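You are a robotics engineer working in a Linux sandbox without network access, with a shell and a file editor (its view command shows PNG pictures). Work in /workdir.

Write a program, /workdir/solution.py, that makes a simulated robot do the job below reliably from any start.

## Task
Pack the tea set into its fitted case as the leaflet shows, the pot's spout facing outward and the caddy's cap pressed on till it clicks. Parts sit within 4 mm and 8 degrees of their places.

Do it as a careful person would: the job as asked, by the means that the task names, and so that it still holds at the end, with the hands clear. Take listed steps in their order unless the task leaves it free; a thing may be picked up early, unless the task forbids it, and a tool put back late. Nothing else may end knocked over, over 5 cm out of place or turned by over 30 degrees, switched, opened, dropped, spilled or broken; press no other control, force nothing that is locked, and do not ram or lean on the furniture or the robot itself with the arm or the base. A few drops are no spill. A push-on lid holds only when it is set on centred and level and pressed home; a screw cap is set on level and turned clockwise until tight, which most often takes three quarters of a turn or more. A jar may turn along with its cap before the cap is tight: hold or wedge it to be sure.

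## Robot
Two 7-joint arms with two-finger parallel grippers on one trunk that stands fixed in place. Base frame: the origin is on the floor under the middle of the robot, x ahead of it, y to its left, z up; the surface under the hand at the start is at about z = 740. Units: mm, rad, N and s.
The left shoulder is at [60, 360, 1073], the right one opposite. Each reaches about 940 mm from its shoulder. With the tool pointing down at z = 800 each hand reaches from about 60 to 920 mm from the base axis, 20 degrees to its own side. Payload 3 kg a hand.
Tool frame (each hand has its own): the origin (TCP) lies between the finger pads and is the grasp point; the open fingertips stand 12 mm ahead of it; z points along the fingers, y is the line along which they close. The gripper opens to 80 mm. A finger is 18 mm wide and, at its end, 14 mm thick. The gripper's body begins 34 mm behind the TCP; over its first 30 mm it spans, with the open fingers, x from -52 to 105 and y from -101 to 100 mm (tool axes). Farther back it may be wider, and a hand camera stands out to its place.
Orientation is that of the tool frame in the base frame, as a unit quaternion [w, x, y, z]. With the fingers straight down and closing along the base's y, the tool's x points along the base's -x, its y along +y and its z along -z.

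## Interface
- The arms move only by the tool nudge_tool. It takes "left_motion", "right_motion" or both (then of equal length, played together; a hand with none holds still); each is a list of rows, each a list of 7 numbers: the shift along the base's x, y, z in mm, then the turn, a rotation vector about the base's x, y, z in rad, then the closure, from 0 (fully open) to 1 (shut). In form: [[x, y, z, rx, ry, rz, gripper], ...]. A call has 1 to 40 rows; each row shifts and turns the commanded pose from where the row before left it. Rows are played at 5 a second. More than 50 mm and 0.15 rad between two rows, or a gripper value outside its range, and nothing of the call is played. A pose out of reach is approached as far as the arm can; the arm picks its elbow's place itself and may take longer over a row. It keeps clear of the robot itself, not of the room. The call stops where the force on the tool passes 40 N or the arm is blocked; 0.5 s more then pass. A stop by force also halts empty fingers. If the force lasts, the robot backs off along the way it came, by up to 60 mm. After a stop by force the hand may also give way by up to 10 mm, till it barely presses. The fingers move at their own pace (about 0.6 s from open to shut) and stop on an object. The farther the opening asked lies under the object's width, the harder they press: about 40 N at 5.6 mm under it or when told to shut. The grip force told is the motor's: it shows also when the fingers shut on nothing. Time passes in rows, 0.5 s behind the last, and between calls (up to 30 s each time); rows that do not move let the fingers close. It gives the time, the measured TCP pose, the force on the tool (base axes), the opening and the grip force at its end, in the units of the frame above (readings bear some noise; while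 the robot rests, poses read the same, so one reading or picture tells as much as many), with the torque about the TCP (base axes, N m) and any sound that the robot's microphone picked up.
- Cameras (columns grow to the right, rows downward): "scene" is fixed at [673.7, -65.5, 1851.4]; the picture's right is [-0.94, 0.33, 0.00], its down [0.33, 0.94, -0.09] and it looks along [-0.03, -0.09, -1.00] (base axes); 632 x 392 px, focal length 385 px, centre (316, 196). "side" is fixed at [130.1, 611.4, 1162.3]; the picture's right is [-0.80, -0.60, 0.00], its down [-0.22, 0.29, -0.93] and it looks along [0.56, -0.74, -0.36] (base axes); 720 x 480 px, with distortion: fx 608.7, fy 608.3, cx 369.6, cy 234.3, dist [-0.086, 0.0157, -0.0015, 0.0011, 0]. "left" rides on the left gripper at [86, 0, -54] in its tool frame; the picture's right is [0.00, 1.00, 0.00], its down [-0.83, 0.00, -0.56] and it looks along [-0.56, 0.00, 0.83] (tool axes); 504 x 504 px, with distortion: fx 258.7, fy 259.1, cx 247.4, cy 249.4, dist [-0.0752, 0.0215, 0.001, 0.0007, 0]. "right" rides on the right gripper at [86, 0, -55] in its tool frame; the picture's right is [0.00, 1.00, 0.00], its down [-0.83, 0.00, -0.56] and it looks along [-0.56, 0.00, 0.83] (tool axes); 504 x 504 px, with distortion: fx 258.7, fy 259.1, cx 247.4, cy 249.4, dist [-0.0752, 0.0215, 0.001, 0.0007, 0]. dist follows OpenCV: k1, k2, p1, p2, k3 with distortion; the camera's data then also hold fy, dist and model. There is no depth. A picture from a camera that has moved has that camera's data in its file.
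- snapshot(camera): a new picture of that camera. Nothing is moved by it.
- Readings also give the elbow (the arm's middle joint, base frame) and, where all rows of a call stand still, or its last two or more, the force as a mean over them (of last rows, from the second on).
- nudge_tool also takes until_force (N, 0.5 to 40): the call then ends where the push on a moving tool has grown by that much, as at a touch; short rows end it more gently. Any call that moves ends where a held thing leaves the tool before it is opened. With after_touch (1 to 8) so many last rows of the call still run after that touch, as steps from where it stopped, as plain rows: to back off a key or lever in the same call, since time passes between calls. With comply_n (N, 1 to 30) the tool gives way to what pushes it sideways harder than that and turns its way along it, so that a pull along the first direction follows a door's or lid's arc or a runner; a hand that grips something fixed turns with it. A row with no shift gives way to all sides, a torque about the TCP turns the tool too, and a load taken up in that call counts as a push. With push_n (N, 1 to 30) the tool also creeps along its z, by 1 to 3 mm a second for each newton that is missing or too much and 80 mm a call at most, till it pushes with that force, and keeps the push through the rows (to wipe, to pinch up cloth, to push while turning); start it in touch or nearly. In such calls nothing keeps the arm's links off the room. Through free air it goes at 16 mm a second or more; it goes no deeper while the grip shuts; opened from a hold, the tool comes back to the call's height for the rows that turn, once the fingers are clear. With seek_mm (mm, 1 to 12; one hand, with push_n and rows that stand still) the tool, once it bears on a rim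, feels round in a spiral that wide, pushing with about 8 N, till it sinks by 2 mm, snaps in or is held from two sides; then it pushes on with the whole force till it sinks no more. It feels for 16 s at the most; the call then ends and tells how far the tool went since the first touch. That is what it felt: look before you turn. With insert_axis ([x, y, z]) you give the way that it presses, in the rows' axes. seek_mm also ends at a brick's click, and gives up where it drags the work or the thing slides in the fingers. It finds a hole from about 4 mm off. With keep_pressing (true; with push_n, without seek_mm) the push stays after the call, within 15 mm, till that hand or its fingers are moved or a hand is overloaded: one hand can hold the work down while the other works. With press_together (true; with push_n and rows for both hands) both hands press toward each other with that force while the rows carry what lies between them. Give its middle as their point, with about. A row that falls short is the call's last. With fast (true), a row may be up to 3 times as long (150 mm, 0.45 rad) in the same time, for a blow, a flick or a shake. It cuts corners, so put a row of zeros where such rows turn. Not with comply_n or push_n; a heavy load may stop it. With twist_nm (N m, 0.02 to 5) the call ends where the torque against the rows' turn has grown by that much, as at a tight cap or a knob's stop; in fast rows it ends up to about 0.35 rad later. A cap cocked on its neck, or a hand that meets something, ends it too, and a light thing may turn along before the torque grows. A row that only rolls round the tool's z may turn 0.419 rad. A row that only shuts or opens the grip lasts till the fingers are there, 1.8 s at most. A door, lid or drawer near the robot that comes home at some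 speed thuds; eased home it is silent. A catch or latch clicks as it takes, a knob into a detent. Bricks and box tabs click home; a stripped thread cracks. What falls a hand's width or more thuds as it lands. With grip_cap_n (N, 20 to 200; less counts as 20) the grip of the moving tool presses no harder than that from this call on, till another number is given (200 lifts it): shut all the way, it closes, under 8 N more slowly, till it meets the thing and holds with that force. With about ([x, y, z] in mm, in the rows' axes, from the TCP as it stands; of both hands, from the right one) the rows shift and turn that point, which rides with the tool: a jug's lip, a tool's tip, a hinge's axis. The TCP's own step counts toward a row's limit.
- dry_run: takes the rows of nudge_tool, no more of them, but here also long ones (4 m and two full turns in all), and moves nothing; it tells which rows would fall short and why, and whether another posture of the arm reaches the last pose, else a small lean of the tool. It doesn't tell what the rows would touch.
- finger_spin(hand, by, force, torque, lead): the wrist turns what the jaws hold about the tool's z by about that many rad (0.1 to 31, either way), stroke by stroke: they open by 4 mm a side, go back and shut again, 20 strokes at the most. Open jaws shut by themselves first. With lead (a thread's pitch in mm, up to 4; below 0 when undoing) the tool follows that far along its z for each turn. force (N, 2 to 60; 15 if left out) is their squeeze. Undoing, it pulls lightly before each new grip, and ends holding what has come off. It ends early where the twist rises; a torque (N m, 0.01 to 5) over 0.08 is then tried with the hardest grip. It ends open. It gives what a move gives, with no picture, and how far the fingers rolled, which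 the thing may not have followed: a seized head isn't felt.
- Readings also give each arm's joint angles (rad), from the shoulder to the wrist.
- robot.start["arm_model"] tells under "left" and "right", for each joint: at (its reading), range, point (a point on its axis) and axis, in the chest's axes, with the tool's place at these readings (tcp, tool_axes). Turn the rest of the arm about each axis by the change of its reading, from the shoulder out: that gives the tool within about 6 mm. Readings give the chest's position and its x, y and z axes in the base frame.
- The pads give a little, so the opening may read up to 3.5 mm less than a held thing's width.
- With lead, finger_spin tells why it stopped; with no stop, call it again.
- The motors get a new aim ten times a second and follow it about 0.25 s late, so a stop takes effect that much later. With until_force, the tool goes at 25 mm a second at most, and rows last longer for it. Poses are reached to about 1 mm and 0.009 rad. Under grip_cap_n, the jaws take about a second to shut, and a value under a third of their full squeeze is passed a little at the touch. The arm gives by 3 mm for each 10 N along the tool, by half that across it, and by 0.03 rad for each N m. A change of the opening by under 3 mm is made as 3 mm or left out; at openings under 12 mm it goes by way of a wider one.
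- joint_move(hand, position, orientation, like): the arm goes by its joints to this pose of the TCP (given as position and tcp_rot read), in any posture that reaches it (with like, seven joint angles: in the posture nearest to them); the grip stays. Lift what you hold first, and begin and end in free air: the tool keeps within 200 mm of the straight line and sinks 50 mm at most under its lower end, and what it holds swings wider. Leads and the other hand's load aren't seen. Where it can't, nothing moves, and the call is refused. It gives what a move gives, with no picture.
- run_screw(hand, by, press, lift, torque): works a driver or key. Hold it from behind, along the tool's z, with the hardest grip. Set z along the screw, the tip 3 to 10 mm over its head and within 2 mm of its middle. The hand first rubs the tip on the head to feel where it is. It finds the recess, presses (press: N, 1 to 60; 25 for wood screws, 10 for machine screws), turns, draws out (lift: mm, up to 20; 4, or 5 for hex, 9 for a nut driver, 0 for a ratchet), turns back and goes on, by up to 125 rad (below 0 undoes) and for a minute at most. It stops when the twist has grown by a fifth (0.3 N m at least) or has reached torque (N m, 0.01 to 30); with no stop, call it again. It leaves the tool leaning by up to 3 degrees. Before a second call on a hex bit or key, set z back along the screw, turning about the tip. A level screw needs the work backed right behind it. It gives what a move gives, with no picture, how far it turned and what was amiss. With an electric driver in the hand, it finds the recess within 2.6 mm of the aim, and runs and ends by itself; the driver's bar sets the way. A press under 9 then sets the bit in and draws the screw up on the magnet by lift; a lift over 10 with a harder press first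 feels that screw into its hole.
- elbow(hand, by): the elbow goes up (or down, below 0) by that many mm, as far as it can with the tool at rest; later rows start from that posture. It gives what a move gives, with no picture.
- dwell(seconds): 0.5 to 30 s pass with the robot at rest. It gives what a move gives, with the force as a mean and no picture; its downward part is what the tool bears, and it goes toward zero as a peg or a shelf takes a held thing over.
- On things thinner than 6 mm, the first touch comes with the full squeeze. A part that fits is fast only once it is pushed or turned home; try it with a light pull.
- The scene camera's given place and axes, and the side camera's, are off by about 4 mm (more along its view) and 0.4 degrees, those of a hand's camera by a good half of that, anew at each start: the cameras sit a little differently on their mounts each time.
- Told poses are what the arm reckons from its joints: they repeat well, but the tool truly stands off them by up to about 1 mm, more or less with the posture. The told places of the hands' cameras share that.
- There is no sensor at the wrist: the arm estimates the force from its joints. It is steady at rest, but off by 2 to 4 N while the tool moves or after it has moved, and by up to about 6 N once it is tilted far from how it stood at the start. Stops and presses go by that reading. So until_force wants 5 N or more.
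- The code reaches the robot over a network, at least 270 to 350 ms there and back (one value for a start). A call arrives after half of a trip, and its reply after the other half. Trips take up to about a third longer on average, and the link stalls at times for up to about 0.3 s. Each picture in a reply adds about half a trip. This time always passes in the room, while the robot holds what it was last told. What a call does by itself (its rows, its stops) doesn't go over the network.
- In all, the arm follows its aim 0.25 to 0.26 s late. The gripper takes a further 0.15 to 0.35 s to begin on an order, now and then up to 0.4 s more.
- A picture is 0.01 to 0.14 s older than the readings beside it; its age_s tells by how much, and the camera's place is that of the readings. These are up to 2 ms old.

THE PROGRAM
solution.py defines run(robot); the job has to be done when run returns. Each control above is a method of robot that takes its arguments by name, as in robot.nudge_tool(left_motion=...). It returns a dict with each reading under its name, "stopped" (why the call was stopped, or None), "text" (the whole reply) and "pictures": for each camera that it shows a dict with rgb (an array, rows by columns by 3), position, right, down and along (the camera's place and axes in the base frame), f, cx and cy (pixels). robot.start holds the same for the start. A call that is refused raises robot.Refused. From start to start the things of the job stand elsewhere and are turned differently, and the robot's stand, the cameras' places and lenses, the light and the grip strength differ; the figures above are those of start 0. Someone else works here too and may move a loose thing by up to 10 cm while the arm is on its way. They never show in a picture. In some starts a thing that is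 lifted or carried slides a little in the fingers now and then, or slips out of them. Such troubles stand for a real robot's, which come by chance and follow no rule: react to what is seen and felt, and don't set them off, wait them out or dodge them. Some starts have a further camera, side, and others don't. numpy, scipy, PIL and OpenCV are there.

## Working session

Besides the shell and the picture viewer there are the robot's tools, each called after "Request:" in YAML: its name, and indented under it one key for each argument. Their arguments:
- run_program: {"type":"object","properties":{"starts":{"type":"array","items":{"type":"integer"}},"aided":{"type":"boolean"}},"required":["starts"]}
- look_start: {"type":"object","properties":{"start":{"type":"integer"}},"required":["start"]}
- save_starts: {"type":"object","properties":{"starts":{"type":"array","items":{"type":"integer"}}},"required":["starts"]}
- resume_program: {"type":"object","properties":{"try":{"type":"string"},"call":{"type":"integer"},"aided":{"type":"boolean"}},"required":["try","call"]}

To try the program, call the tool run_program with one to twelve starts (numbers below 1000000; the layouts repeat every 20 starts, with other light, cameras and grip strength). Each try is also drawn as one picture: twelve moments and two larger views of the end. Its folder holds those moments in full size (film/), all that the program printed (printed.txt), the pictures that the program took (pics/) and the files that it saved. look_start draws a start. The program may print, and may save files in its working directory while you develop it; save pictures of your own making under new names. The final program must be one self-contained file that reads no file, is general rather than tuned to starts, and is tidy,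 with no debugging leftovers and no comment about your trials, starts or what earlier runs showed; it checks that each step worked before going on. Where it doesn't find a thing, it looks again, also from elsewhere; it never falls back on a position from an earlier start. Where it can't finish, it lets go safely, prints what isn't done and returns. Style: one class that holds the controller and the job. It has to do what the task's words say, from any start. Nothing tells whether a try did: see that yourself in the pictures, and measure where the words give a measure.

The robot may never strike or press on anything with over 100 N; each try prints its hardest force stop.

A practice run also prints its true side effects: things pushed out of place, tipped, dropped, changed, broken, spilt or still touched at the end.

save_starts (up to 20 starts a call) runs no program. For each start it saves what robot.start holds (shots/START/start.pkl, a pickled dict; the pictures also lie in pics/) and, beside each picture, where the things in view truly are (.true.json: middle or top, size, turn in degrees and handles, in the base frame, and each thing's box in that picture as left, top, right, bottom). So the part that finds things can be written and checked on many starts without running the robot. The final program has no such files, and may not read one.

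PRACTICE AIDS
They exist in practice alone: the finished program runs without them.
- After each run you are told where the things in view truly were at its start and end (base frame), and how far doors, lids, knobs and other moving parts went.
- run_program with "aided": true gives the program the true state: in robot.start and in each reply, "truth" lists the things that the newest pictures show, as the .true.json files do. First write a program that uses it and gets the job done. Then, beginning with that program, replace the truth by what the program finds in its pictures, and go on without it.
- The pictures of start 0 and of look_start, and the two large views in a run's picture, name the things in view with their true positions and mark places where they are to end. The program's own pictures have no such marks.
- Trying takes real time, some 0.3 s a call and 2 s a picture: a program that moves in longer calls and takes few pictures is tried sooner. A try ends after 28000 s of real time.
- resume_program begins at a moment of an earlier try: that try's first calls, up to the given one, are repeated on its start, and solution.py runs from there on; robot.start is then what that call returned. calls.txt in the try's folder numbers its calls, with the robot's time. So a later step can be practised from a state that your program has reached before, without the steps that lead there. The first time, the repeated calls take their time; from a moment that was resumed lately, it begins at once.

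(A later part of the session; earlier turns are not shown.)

View /workdir/view/ends.png

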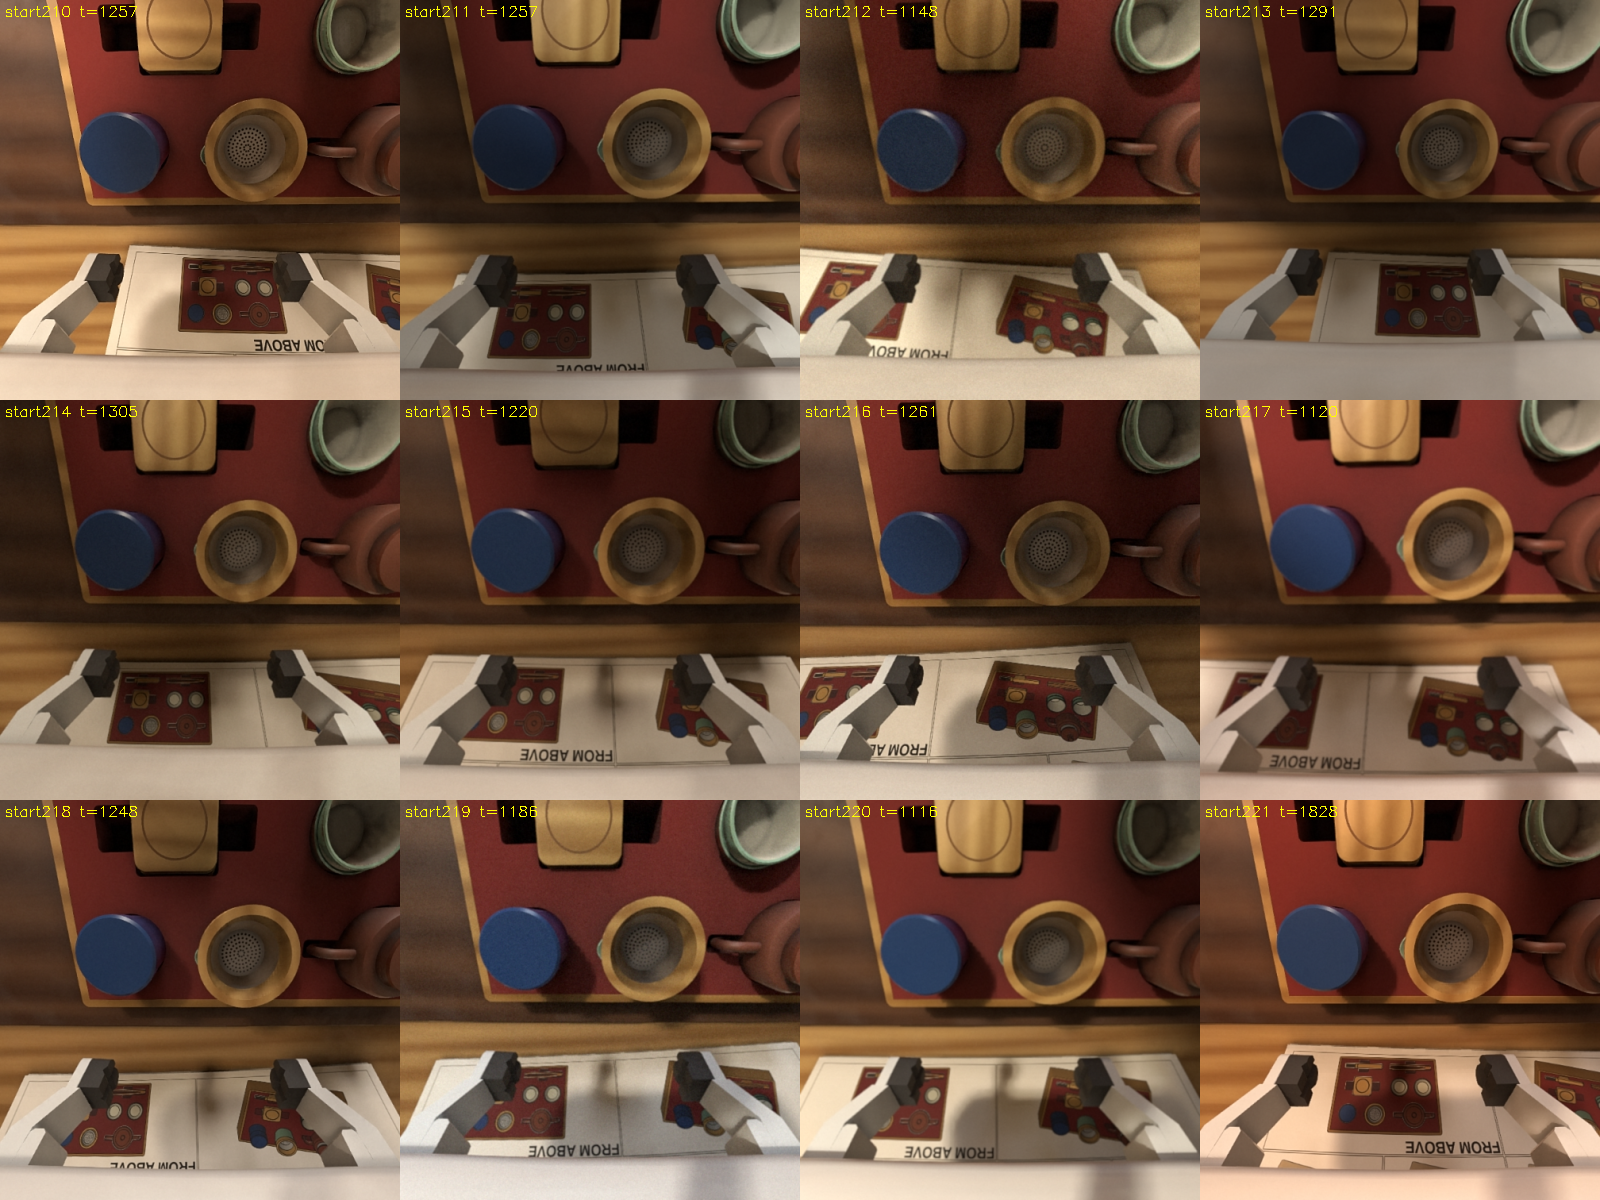

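```bash
cd /workdir && diff -ru src_045 src --exclude=__pycache__; cat build.sh; sed -n 420,900p solution.py
```

```text
diff -ru '--exclude=__pycache__' src_045/p5.py src/p5.py
--- src_045/p5.py	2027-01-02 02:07:59.645798564 +0000
+++ src/p5.py	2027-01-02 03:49:51.175575518 +0000
@@ -162,7 +162,7 @@
             skew = cKDTree(one).query(other)[0].min() / max(width, 12)
             slope = (np.ptp(outer[:, 1]) - np.ptp(inner[:, 1])) / 12
             if 5 < width < 71 and skew < 0.5 and slope < 1 and fits_round(kind, tool, width):
-                shaky = skew > 0.25 or slope > 0.5
+                shaky = skew > 0.25 or slope > min((FINGERTIP - points[:, 2].min()) / 20, 0.5)
                 yield Record(tool=tool, width=width, cost=np.hypot(x, z) / 12 + 10 * skew + 4 * slope + 15 * shaky)
 
 
diff -ru '--exclude=__pycache__' src_045/p6.py src/p6.py
--- src_045/p6.py	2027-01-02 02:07:59.645818414 +0000
+++ src/p6.py	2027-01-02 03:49:51.175157728 +0000
@@ -340,7 +340,7 @@
         """The best of the plans that its arm can carry out, or None; poses like those tried in vain rank lower."""
         def cost(plan):
             return plan.cost + 1.5 * sum(np.sum(tool[:3, :3] * miss[:3, :3]) > 2.96
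-                                         for tool, miss in product((plan.pick, plan.place), self.misses))
+                                         for tool, miss in product((plan.pick, plan.place), self.misses)) ** 2
 
         options = sorted(options, key=cost)
         for rank in sorted({int(1.3 ** power) - 1 for power in range(30)}):
#!/bin/sh
# build.sh [dev [STRESS [RUN CALL]]]
cd /workdir; cat src/p[1-6].py > solution.py
if [ "$1" = dev ]; then
  cat src/dev.py >> solution.py
  echo "STOP = ${STOP:-999}; STRESS = ${2:-0}; STRESS_KINDS = '${KINDS:-caddy jug pot sieve infuser lid cap cup saucer tongs brush}'.split()" >> solution.py
  [ -n "$3" ] && python3 -c "
import pickle; print('RESUME_CALL = $4; RESUME =', repr(pickle.load(open('/workdir/runs/$3/states.pkl','rb'))[$4]))" >> solution.py
fi
python3 -c "import solution" && rm -f log.txt; wc -l solution.py
    offsets = steps[1:-1] + np.where(peak, 0.5 * (after - before) / np.maximum(2 * middle - before - after, 1e-9), 0)
    best = np.argmax(peak * np.sqrt(middle) * np.exp(-0.5 * (offsets / reach) ** 2), 1)
    rows = np.arange(len(points))
    slopes = 10 * np.sum((project(view, points + 0.1 * np.eye(3)[:, None]) - pixels) * normals, 2).T
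    return offsets[rows, best], (peak * middle)[rows, best], slopes


def look_up(image, pixels):
    pixels = np.rint(pixels).astype(int)
    return image[np.clip(pixels[..., 1], 0, image.shape[0] - 1), np.clip(pixels[..., 0], 0, image.shape[1] - 1)]


def in_sight(view, points, blockers):
    """Which points show in the view past the hand and the blockers, a list of (shape, frame)."""
    eye = view.camera[:3, 3]
    shown = look_up(view.free, project(view, points)) > 0
    rays = unit(points - eye)
    for shape, frame in blockers:
        local_eye, local = carry(inverse(frame), eye), carry(inverse(frame), points)
        if shape is CASE:
            below = np.flatnonzero(shown & (local[:, 2] < -0.5))
            crossing = local_eye + (local[below] - local_eye) * (local_eye[2] / (local_eye[2] - local[below, 2:]))
            inside = depth_in(CASE_OUTLINE, local[below]) > 0
            shown[below] = np.where(inside, depth_in_pockets(crossing) > 1, depth_in(CASE_OUTLINE, crossing) < -1)
        else:
            near = np.linalg.norm(np.cross(carry(frame, shape.middle) - eye, rays), axis=1) < shape.radius
            near = np.flatnonzero(shown & near)
            if len(near):
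                shown[near] = ~hidden(shape, local_eye, local[near])
    return shown


def edges_in_sight(view, shape, frame, blockers):
    """Numbers and weights of the shape's edge samples that show in the view."""
    if np.linalg.norm(project(view, carry(frame, shape.middle)) - view.centre) > 330 + 2 * shape.radius:
        return np.zeros(0, int), np.zeros(0)
    numbers, weights = outline(shape, carry(inverse(frame), view.camera[:3, 3]))
    shown = in_sight(view, carry(frame, shape.points[numbers]), blockers)
    return numbers[shown], weights[shown]


def edge_equations(view, shape, frame, numbers, weights, reach):
    """Rows (px per twist of the frame), offsets (px) and weights of the edge samples' matches."""
    points = carry(frame, shape.points[numbers])
    offsets, strengths, slopes = match_edges(view, points, shape.tangents[numbers] @ frame[:3, :3].T, reach)
    trust = sureness(strengths) / (1 + (2 * offsets / max(reach, 1.5)) ** 2)
    return np.c_[slopes, np.cross(points - frame[:3, 3], slopes)], offsets, weights * trust / 4


def fit(shape, frame, views, spread, reaches, blockers=(), expected=None, axes=np.eye(3)):
    """The shape's pose that matches the views' edges.

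    spread is how far (mm, degrees) it may lie from the expected pose along and about the given axes.
    """
    expected = frame if expected is None else expected
    scaled = np.kron(np.eye(2), axes.T) / np.r_[spread[:3], np.radians(spread[3:])][:, None]
    prior = scaled.T @ scaled
    for step, reach in enumerate(reaches):
        if step % 2 == 0:
            sights = [(view, *edges_in_sight(view, shape, frame, blockers)) for view in views]
        matrix, vector = prior.copy(), prior @ twist_between(frame, expected)
        for view, numbers, weights in sights:
            if len(numbers):
                rows, offsets, trust = edge_equations(view, shape, frame, numbers, weights, reach)
                matrix += rows.T @ (rows * trust[:, None])
                vector += rows.T @ (offsets * trust)
        frame = twisted(frame, np.linalg.solve(matrix, vector))
    return frame


def align_case(case, view):
    """The pose near the given one at which the case matches the view best."""
    best = Record(edges=-1)
    for shift in sorted(product(range(-12, 13, 6), range(-12, 13, 6), (-9, 0, 9)), key=np.linalg.norm):
        frame = fit(CASE, pose(shift) @ case, [view], (8, 8, 8, 0.5, 0.5, 2), (5, 4, 3, 2, 1.5, 1))
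        edges = support(CASE, frame, [view]).edges
        if edges > best.edges:
            best = Record(edges=edges, frame=frame)
        if edges > 0.8:
            break
    return best.frame


def calibrate(views, case, doubt):
    """The case's pose and the error of the camera's mount that make the views agree.

    doubt is how far the case may lie from the given pose. Each view has a small error of its own besides.
    """
    told = [view.camera for view in views]
    prior = 1 / np.r_[doubt, 1e-4, 1e-4, 1, 2.5, 2.5, 4, [0.005] * 3, ([0.4] * 3 + [0.0007] * 3) * len(views)] ** 2
    errors = [inverse(view.camera) @ case @ inverse(align_case(case, view)) @ view.camera for view in views]
    first, state = case, np.concatenate([np.zeros(12)] + [twist_between(pose(), error) for error in errors])
    for reach in (2, 2, 2, 1.5, 1, 1, 1):
        matrix, vector = np.diag(prior), -prior * state
        for k, view in enumerate(views):
            own = slice(12 + 6 * k, 18 + 6 * k)
            view.camera = told[k] @ twisted(pose(), state[6:12] + state[own])
            numbers, weights = edges_in_sight(view, CASE, case, ())
            if len(numbers):
                moves, offsets, trust = edge_equations(view, CASE, case, numbers, weights, reach)
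                turns = moves[:, 3:] + np.cross(case[:3, 3] - view.camera[:3, 3], moves[:, :3])
                rows = np.zeros((len(moves), len(prior)))
                rows[:, :6] = moves
                rows[:, 6:12] = rows[:, own] = -np.c_[moves[:, :3] @ told[k][:3, :3], turns @ told[k][:3, :3]]
                matrix += rows.T @ (rows * trust[:, None])
                vector += rows.T @ (offsets * trust)
        state += np.linalg.solve(matrix, vector)
        case = twisted(first, state[:6])
    return case, twisted(pose(), state[6:12])


# ---------------------------------------------------------------- finding things

# Tints, less the foam's tint in the same camera: mean and spread.
PAINTS = {'foam': [(0, 0, 0), (0.14, 0.14, 0.6)], 'paper': [(-0.82, 0.02, 1.2), (0.1, 0.12, 0.4)],
          'clay': [(-0.4, -0.12, 0.1), (0.07, 0.08, 0.55)], 'green': [(-1.02, -0.05, 0.3), (0.09, 0.1, 0.8)],
          'glaze': [(-0.84, 0.01, 0.7), (0.08, 0.08, 0.6)], 'blue': [(-1.2, 0.65, -0.3), (0.3, 0.25, 0.7)],
          'brass': [(-0.55, -0.65, 0.2), (0.12, 0.3, 0.8)], 'steel': [(-0.74, 0, 0.3), (0.1, 0.16, 0.7)],
          'bamboo': [(-0.59, -0.38, 0.65), (0.08, 0.11, 0.45)], 'cane': [(-0.52, -0.42, 0.7), (0.08, 0.12, 0.4)],
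          'cleft': [(-0.33, -0.9, -0.3), (0.17, 0.25, 0.7)],
          'bristle': [(-0.66, -0.07, 0), (0.09, 0.12, 0.5)], 'shade': [(-0.7, -0.1, -0.3), (0.5, 0.5, 1.0)]}
GREEN_NOT_BAMBOO = np.array([-1, 1.55, 0])
USUAL_FOAM = np.array([0.9, -0.2, 3.85])
EDGE_DIRECTIONS = 8
TILE = 36.0
LEAN = 20
LEAST_SUPPORT, GOOD_SUPPORT = 0.4, 0.62
# How far aside and how high the foot of a part may be that has caught on the rim of its place.
CATCHES = ((3, 0), (0, 6), (0, 12), (6, 6), (9, 9), (12, 12))


def tint(rgb):
    """log(red / green), log(blue / green) and log(brightness)."""
    return np.log(rgb + 4) @ np.array([[1, 0, 1 / 3], [-1, -1, 1 / 3], [0, 1, 1 / 3]], np.float32)


def likeness(tints, paint):
    mean, spread = np.array(PAINTS[paint], np.float32)
    return 1 / (1 + (np.sum(((tints - mean) / spread) ** 2, -1) / 4) ** 2)


def facing_skin(shape, eye, count):
    """Numbers of up to count surface samples that face the eye (in the shape's frame)."""
    numbers = np.flatnonzero(np.sum(unit(eye - shape.skin) * shape.normals, 1) > 0.35)
    numbers = numbers[np.linspace(0, len(numbers) - 1, min(count, len(numbers))).astype(int)]
    return numbers[~hidden(shape, eye, shape.skin[numbers])]


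def tints_of(view, shape, frame, blockers, count):
    """The tints that the view shows at surface samples of the shape, and the paints of these."""
    numbers = facing_skin(shape, carry(inverse(frame), view.camera[:3, 3]), count)
    numbers = numbers[in_sight(view, carry(frame, shape.skin[numbers]), blockers)]
    return tint(look_up(view.rgb, project(view, carry(frame, shape.skin[numbers])))) - view.foam, shape.paints[numbers]


def support(shape, frame, views, blockers=(), odds=1.0):
    """How well the views bear out a shape at a pose: shares of matching edges and colour, mm of edge seen."""
    seen, matched, colours = 1e-6, 0.0, []
    for view in views:
        numbers, weights = edges_in_sight(view, shape, frame, blockers)
        if len(numbers):
            offsets, strengths, slopes = match_edges(view, carry(frame, shape.points[numbers]),
                                                     shape.tangents[numbers] @ frame[:3, :3].T, 1.5)
            slack = 0.6 + 0.4 * np.linalg.norm(slopes, axis=1)
            matched += weights @ (sureness(strengths) * np.exp(-0.5 * (offsets / slack) ** 2))
            seen += weights.sum()
            tints, paints = tints_of(view, shape, frame, blockers, 60)
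            colours += [likeness(tints[paints == paint], paint) for paint in set(paints)]
    colour = np.concatenate(colours).mean() if colours else 0.0
    return Record(edges=matched / seen, colour=colour, seen=seen,
                  score=odds * matched / (seen + 15) * min(1, 0.15 + 1.15 * colour))


def best_plate(shape, paint, frames, views):
    """The frame at which the plate covers its paint in the views and has none of it round its border."""
    border = subdivide(shape.corners, np.roll(shape.corners, -1, 0), 20.0)[0]
    inside = shape.skin[np.random.default_rng(0).choice(len(shape.skin), 150)]
    points = np.vstack([border * 0.95, inside, border * 1.1])
    signs = np.r_[np.ones(len(border) + len(inside)), -np.ones(len(border)) * 2]
    frames = np.array(frames)
    world = points @ frames[:, :3, :3].transpose(0, 2, 1) + frames[:, None, :3, 3]
    scores = sum(look_up((likeness(tint(view.rgb) - view.foam, paint) - 0.3) * view.free, project(view, world)) @ signs
                 for view in views)
    return frames[np.argmax(scores)]


def match_case(case, views):
    """The pose within about 100 mm and 35 degrees of the given one at which the case covers the views' foam."""
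    for shifts, yaws in ((np.arange(-96, 97, 12), np.arange(-32, 33, 8)), (np.arange(-12, 13, 3), np.arange(-8, 9, 2))):
        frames = [case @ pose((x, y, 0), turn(Z, yaw)) for x, y, yaw in product(shifts, shifts, yaws)]
        case = best_plate(CASE, 'foam', frames, views)
    return case


def spot_case(view):
    """The case's rough pose, or None where the view does not show it."""
    points = np.array(list(product(np.arange(250, 1000, 5), np.arange(-600, 600, 5), [CASE_TOP])))
    foam = look_up(likeness(tint(view.rgb) - view.foam, 'foam') * view.free, project(view, points)) > 0.5
    if foam.sum() < 500:
        return None
    case = match_case(pose(np.median(points[foam], 0)), [view])
    case = align_case(fit(CASE, case, [view], (20, 20, 1, 1e-4, 1e-4, 5), (6, 6, 4, 3, 2, 2)), view)
    level = pose((*case[:2, 3], CASE_TOP), turn(Z, np.degrees(np.arctan2(case[1, 0], case[0, 0]))))
    return level if support(CASE, case, [view]).edges > 0.55 else None


def find_bench(case, views):
    """The case with the tray under it and the leaflet behind it."""
    tray = fit(TRAY, case @ pose((6.5, 0, -CASE_HEIGHT)), views, (20, 20, 0.001, 1e-4, 1e-4, 3), (10, 8, 6, 4, 2, 2),
               [(CASE, case)])
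    slope = pose(rotation=turn(Y, -LEAFLET_SLOPE)) @ pose(LEAFLET_OUTLINE[0, 0] * X)
    feet = [case @ pose((x, y, -CASE_HEIGHT - TRAY_THICKNESS), turn(Z, yaw))
            for x, y, yaw in product(range(130, 260, 10), range(-180, 181, 15), range(-12, 13, 4))]
    leaflet = best_plate(LEAFLET, 'paper', [foot @ slope for foot in feet], views)
    return Record(case=case, tray=tray, leaflet=fit(LEAFLET, leaflet, views, (10, 10, 3, 1, 1, 4), (10, 8, 6, 4, 2, 2)))


def standing(kind, rotation):
    """The pose in which a part so turned touches a level surface with its middle over the origin."""
    shape = SHAPES[kind]
    return pose([*-(rotation @ shape.middle)[:2], -(shape.corners @ rotation[2]).min()], rotation)


@cache
def likely_poses(kind, fallen):
    """Groups of poses over the origin: those in which the part rests or, if it has fallen, any at all."""
    if fallen:
        turns, lifts = Rotation.random(2400, 0).as_matrix(), np.linspace(-28, 40, 2400)
        return np.split(np.array([raised(standing(kind, each), lift) for each, lift in zip(turns, lifts)]), 6)
    symmetry, groups = KINDS[kind].symmetry, []
    yaw_step = (240 if kind in BARS else 600) / SHAPES[kind].radius
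    for tilt in KINDS[kind].rests + ((LEAN,) if symmetry == ROUND else ()):
        yaws = np.arange(0, 360 / (symmetry if tilt % 180 == 0 else 1), yaw_step)
        frames = np.array([standing(kind, turn(Z, yaw) @ turn(X, tilt)) for yaw in yaws])
        groups += np.array_split(frames, 4 if LEAN < abs(tilt) < 180 or kind in BARS else 1)
    return groups


@cache
def template(kind, direction):
    """Edge samples, their tangents, surface samples and their paints' numbers as seen from a direction."""
    shape = SHAPES[kind]
    eye = shape.middle + 270 * unit(np.array(direction, float))
    numbers, weights = outline(shape, eye)
    numbers = numbers[np.searchsorted(np.cumsum(weights), (np.arange(40) + 0.5) / 40 * weights.sum())]
    skin = facing_skin(shape, eye, 60)
    skin = skin[np.linspace(0, len(skin) - 1, 16).astype(int)]
    return (np.vstack([shape.points[numbers], shape.skin[skin]]), shape.tangents[numbers],
            [list(PAINTS).index(paint) for paint in shape.paints[skin]])


def evidence(view, plain):
    """Maps (0 to 255) of how well each pixel bears out an edge of each direction, and then each paint."""
    normals = ring(1, 2 * EDGE_DIRECTIONS)[:EDGE_DIRECTIONS].astype(np.float32)
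    ceiling = np.where(cv2.erode(plain, np.ones((3, 3))), 1, 0.3).astype(np.float32)
    edges = [cv2.dilate(sureness(contrast(view.tensor, normal) / 1.5), np.ones((3, 3))) for normal in normals]
    edges = [np.minimum(cv2.GaussianBlur(edge, (0, 0), 1.2), ceiling) for edge in edges]
    tints = tint(cv2.blur(view.rgb, (3, 3))) - view.foam
    return (255 * np.where(view.free, edges + [likeness(tints, paint) for paint in PAINTS], 0.3)).astype(np.uint8)


def match_templates(view, maps, kind, frames, steps):
    """Scores of a kind of part in one view, for each of the frames shifted by each of the steps."""
    eyes = np.einsum('ni,nij->nj', view.camera[:3, 3] - frames[:, :3, 3], frames[:, :3, :3]) - SHAPES[kind].middle
    points, tangents, paints = map(np.array, zip(*[template(kind, tuple(direction))
                                                   for direction in np.rint(5 * unit(eyes)).astype(int).tolist()]))
    points, tangents = (vectors @ frames[:, :3, :3].transpose(0, 2, 1) for vectors in (points, tangents))
    points += frames[:, None, :3, 3]
    pixels = project(view, points)
    along = project(view, points[:, :40] + tangents) - pixels[:, :40]
    directions = np.rint(np.arctan2(along[..., 0], -along[..., 1]) / np.pi * EDGE_DIRECTIONS).astype(int)
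    layers = np.hstack([directions % EDGE_DIRECTIONS, EDGE_DIRECTIONS + paints])
    middle = points.mean((0, 1))
    shifts = np.rint(project(view, middle + steps) - project(view, middle)).astype(int) @ [1, maps.shape[2]]
    pixels = np.rint(pixels).astype(int)
    places = np.ravel_multi_index((layers, pixels[..., 1], pixels[..., 0]), maps.shape, mode='clip')
    values = maps.take(places[..., None] + shifts, mode='clip')
    return values[:, :40].mean(1) / 255 * (0.2 + 0.8 * values[:, 40:].mean(1) / 255)


def proposals(views, plain, kinds, spots, bench, fallen):
    """Roughly placed parts that rest near the spots; edges count where the views in plain are free."""
    maps = [evidence(view, other.free) for view, other in zip(views, plain)]
    pixels = [project(view, spots + 15 * Z) for view in views]
    chosen = [best_views(views, spot + 15 * Z, 3) for spot in spots]
    grid = np.array(list(product(*[np.arange(1.5 - TILE / 2, TILE / 2, 3)] * 2, [0])))

    def peaks(layers, blur, window):
        """For each view, the strongest patch of the layers near each spot."""
        return np.array([look_up(cv2.dilate(cv2.blur(each[layers].max(0), (blur, blur)), np.ones((window, window))), at)
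                         for each, at in zip(maps, pixels)]) / 255

    busy = peaks(slice(EDGE_DIRECTIONS), 31, 31)
    for kind in kinds:
        paints = set(SHAPES[kind].paints) - {'shade'}
        coloured = peaks([EDGE_DIRECTIONS + list(PAINTS).index(paint) for paint in paints], 9, 55)
        for number, (spot, seeing) in enumerate(zip(spots, chosen)):
            if seeing and busy[seeing, number].mean() > 0.3 and coloured[seeing, number].mean() > 0.45:
                steps = grid + (ground(bench, spot + grid) - spot[2])[:, None] * Z
                for group in likely_poses(kind, fallen):
                    frames = pose(spot) @ group
                    scores = np.mean([match_templates(views[k], maps[k], kind, frames, steps) for k in seeing], 0)
                    frame, step = np.unravel_index(np.argmax(scores), scores.shape)
                    yield Record(kind=kind, frame=pose(steps[step]) @ frames[frame], score=scores[frame, step])


def middle_of(part):
    return carry(part.frame, SHAPES[part.kind].middle)


def tilt_of(frame):
    return angle_between(frame[:3, 2], Z)


def best_views(views, point, count):
    """Numbers of the views that show the point best."""
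    offsets = [np.linalg.norm(project(view, point) - view.centre) for view in views]
    costs = [np.linalg.norm(view.camera[:3, 3] - point) * (1 + (off / 300) ** 2) for view, off in zip(views, offsets)]
    return [k for k in np.argsort(costs) if look_up(views[k].free, project(views[k], point))][:count]


def floor(bench, points):
    """Height of the table or the tray under the points."""
    return bench.tray[2, 3] - TRAY_THICKNESS * (depth_in(TRAY_OUTLINE, carry(inverse(bench.tray), points)) < 0)


def depth_in_case(bench, points):
    return depth_in(CASE_OUTLINE, carry(inverse(bench.case), points))


def on_table(bench, point):
    return depth_in(TABLE_OUTLINE, carry(inverse(bench.tray), [point]))[0] > 15


def ground(bench, points):
    """Height of the table, the tray or the case under the points."""
    return np.where(depth_in_case(bench, points) > 0, bench.case[2, 3], floor(bench, points))


def spots_round(bench, centre, reach):
    """Points on the bench, a tile apart, within a reach (along x and y) of a centre and clear of the leaflet."""
    lines = [middle + np.arange(-half, half + 1, TILE) for middle, half in zip(centre, reach)]
    spots = np.array(list(product(*lines, [0])))
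    spots[:, 2] = ground(bench, spots)
    on_leaflet = carry(inverse(bench.leaflet), spots)
    return spots[(on_leaflet[:, 2] > 10) | (np.abs(on_leaflet[:, 1]) > LEAFLET_OUTLINE[0, 1] + 20)]


def tipped_to(frame, tilt, centre):
    """The frame turned the shortest way about its point centre till its z stands at the tilt."""
    rotation = turn(unit(np.cross(frame[:3, 2], Z)), tilt_of(frame) - tilt) @ frame[:3, :3]
    return pose(carry(frame, centre) - rotation @ centre, rotation)


def nearest_rest(kind, tilt):
    return min(np.abs(KINDS[kind].rests), key=lambda rest: abs(rest - tilt))


def rested(kind, frame, bench):
    """The nearest pose in which the part lies still on a level surface."""
    shape = SHAPES[kind]
    frame = tipped_to(frame, nearest_rest(kind, tilt_of(frame)), shape.middle)
    corners = carry(frame, shape.corners)
    return pose(Z * (ground(bench, carry(frame, [shape.middle]))[0] - corners[:, 2].min())) @ frame


def refine(kind, frame, views, blockers, bench, reaches=(5, 4, 3, 2, 1.5, 1.5)):
    """A part fitted to the views from a rough pose: lying still, unless it clearly leans on something."""
    shape = SHAPES[kind]
    still = fit(shape, rested(kind, frame, bench), views, (10, 10, 0.6, 0.1, 0.1, 15), reaches, blockers)
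    leaning = fit(shape, frame, views, (10, 10, 5, 10, 10, 15), reaches, blockers)
    corners = carry(leaning, shape.corners)
    afloat = abs(np.min(corners[:, 2] - ground(bench, corners))) > 4 and depth_in_case(bench, corners).max() < 0
    fits = [Record(kind=kind, frame=each, still=each is still, support=support(shape, each, views, blockers, odds))
            for each, odds in ((still, 1.0), (leaning, 0.7 if afloat else 0.9))]
    return max(fits, key=lambda part: part.support.score)


def lookalikes(kind, frame):
    """The pose itself and the turned or upended ones in which the part looks much the same."""
    centre = pose(SHAPES[kind].middle * Z)
    return [frame @ centre @ pose(rotation=turn(Z, yaw) @ turn(X, roll)) @ inverse(centre)
            for yaw, roll in [(0, 0), *KINDS[kind].lookalikes]]


def polish(part, views, blockers, bench):
    """The best fit near a part's pose; several views also decide between the poses that look alike."""
    def best(frames):
        fits = [refine(part.kind, frame, views, blockers, bench, (4, 3, 2, 1.5)) for frame in frames]
        return max(fits + [part], key=lambda each: each.support.score * (1 + 0.06 * each.frame[2, 2]))

    spread = np.r_[4, 4, 2, np.full(3, 4 / SHAPES[part.kind].radius)]
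    jolts = np.random.default_rng(0).normal(0, spread, (3, 5, 6))
    for stage in range(4):
        if stage % 3 == 0 and len(views) > 1:
            part = best(lookalikes(part.kind, part.frame))
        if stage % 3 == 0 and part.kind in BARS:
            part = best([part.frame @ pose(shift * X) for shift in (-24, -16, -8, 8, 16, 24)])
        if part.support.score > GOOD_SUPPORT or stage == 3:
            return part
        part = best([twisted(part.frame, jolt) for jolt in jolts[stage]])


def fit_at_goal(kind, goal, views, blockers):
    """The support and the pose of a part that sits at a goal, is turned there, or has caught on the rim."""
    def fitted(start, spread, odds):
        frame = fit(SHAPES[kind], start, views, spread, (5, 4, 3, 2, 1.5, 1.5), blockers)
        return support(SHAPES[kind], frame, views, blockers, odds), frame

    turned = [each for each in lookalikes(kind, goal)[1:] if tilt_of(each) < 90]
    fits = [fitted(goal, (2, 2, 2, 2, 2, 4), 1.0)] + [fitted(each, (2, 2, 2, 2, 2, 4), 0.92) for each in turned]
    if max(seen.edges for seen, _ in fits) < 0.8:
        for side, (shift, rise) in product(np.c_[ring(1, 8), np.zeros(8)], CATCHES):
            tilt = np.degrees(np.arctan2(rise, (SHAPES[kind].corners @ side).max()))
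            start = goal @ pose(shift * side + rise * Z, turn(np.cross(side, Z), tilt))
            fits.append(fitted(start, (5, 5, 4, 8, 8, 6), 0.85))
    return max(fits, key=lambda each: each[0].score)


def lip_turn(view, jug):
    """By how many degrees a jug is turned from a pose, going by the green that shows from above round its sieve."""
    angles, radii = np.radians(np.arange(-45, 46)), JUG_LIP[0] + np.linspace(-2, 2, 9)[:, None]
    spots = np.stack(np.broadcast_arrays(radii * np.cos(angles), radii * np.sin(angles), JUG_LIP[2]), -1)
    tints = tint(sample(view.rgb, project(view, carry(jug, spots)))) - view.foam
    green = np.maximum(tints @ GREEN_NOT_BAMBOO - 0.4, 0).sum(0)
    return np.degrees(green @ angles / (green.sum() + 0.2))


def overlaps(part, others):
    """Whether much of the part's surface touches or enters one of the others."""
    shape = SHAPES[part.kind]
    points = carry(part.frame, shape.skin[::len(shape.skin) // 60])
    for other in others:
        if np.linalg.norm(middle_of(other) - middle_of(part)) < shape.radius + SHAPES[other.kind].radius:
            gaps = SHAPES[other.kind].tree.query(carry(inverse(other.frame), points), distance_upper_bound=6)[0]
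            if np.mean(gaps < 6) > 0.25:
                return True
    return False


def without_bench(view, bench):
    """The view less the long edges of the tray, the case and the leaflet, which could pass for a part's."""
    free = view.free.copy()
    for frame, border, z in [(bench.tray, TRAY_OUTLINE, 0), (bench.tray, TRAY_OUTLINE, -TRAY_THICKNESS),
                             (bench.case, CASE_OUTLINE, 0), (bench.case, CASE_OUTLINE, -CASE_HEIGHT),
                             (bench.case, FOAM_OUTLINE, 0), (bench.leaflet, LEAFLET_OUTLINE, 0)]:
        corners = carry(frame, np.c_[border, np.full(len(border), z)])
        points = subdivide(corners, np.roll(corners, -1, 0), 10.0)[0]
        cv2.polylines(free, [np.rint(project(view, points)).astype(np.int32)], True, 0, 3)
    return Record(**{**vars(view), 'free': free})


def search(wanted, views, spots, known, bench, fallen=False):
    """Parts of the wanted kinds (a list with one entry for each part) that lie near the spots."""
    masked = [without_bench(view, bench) for view in views]
    rough = list(proposals(views, masked, set(wanted), spots, bench, fallen))
    blockers = [(CASE, bench.case)] + [(SHAPES[part.kind], part.frame) for part in known]
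    found, doubtful = [], []

    def looks_at(part):
        return [masked[k] for k in best_views(views, middle_of(part), 4)]

    def room_for(part):
        middle = middle_of(part)
        return (wanted.count(part.kind) > sum(other.kind == part.kind for other in found) and on_table(bench, middle)
                and abs(depth_in_case(bench, [middle])[0]) > 8 and not overlaps(part, known + found))

    def consider(part):
        part = polish(part, looks_at(part), blockers, bench)
        if part.support.score > LEAST_SUPPORT and room_for(part):
            found.append(part)
            blockers.append((SHAPES[part.kind], part.frame))

    for kind in KINDS:
        tried = []
        for part in sorted((each for each in rough if each.kind == kind), key=lambda each: -each.score)[:300]:
            repeats = sum(np.linalg.norm(middle_of(other) - middle_of(part)) < 25
                          and angle_between(other.frame[:3, 2], part.frame[:3, 2]) < 45 for other in tried)
            if part.score > 0.25 and len(tried) < 30 + 4 * wanted.count(kind) and repeats < 3 and room_for(part):
                tried.append(part)
                part = refine(kind, part.frame, looks_at(part), blockers, bench)
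```

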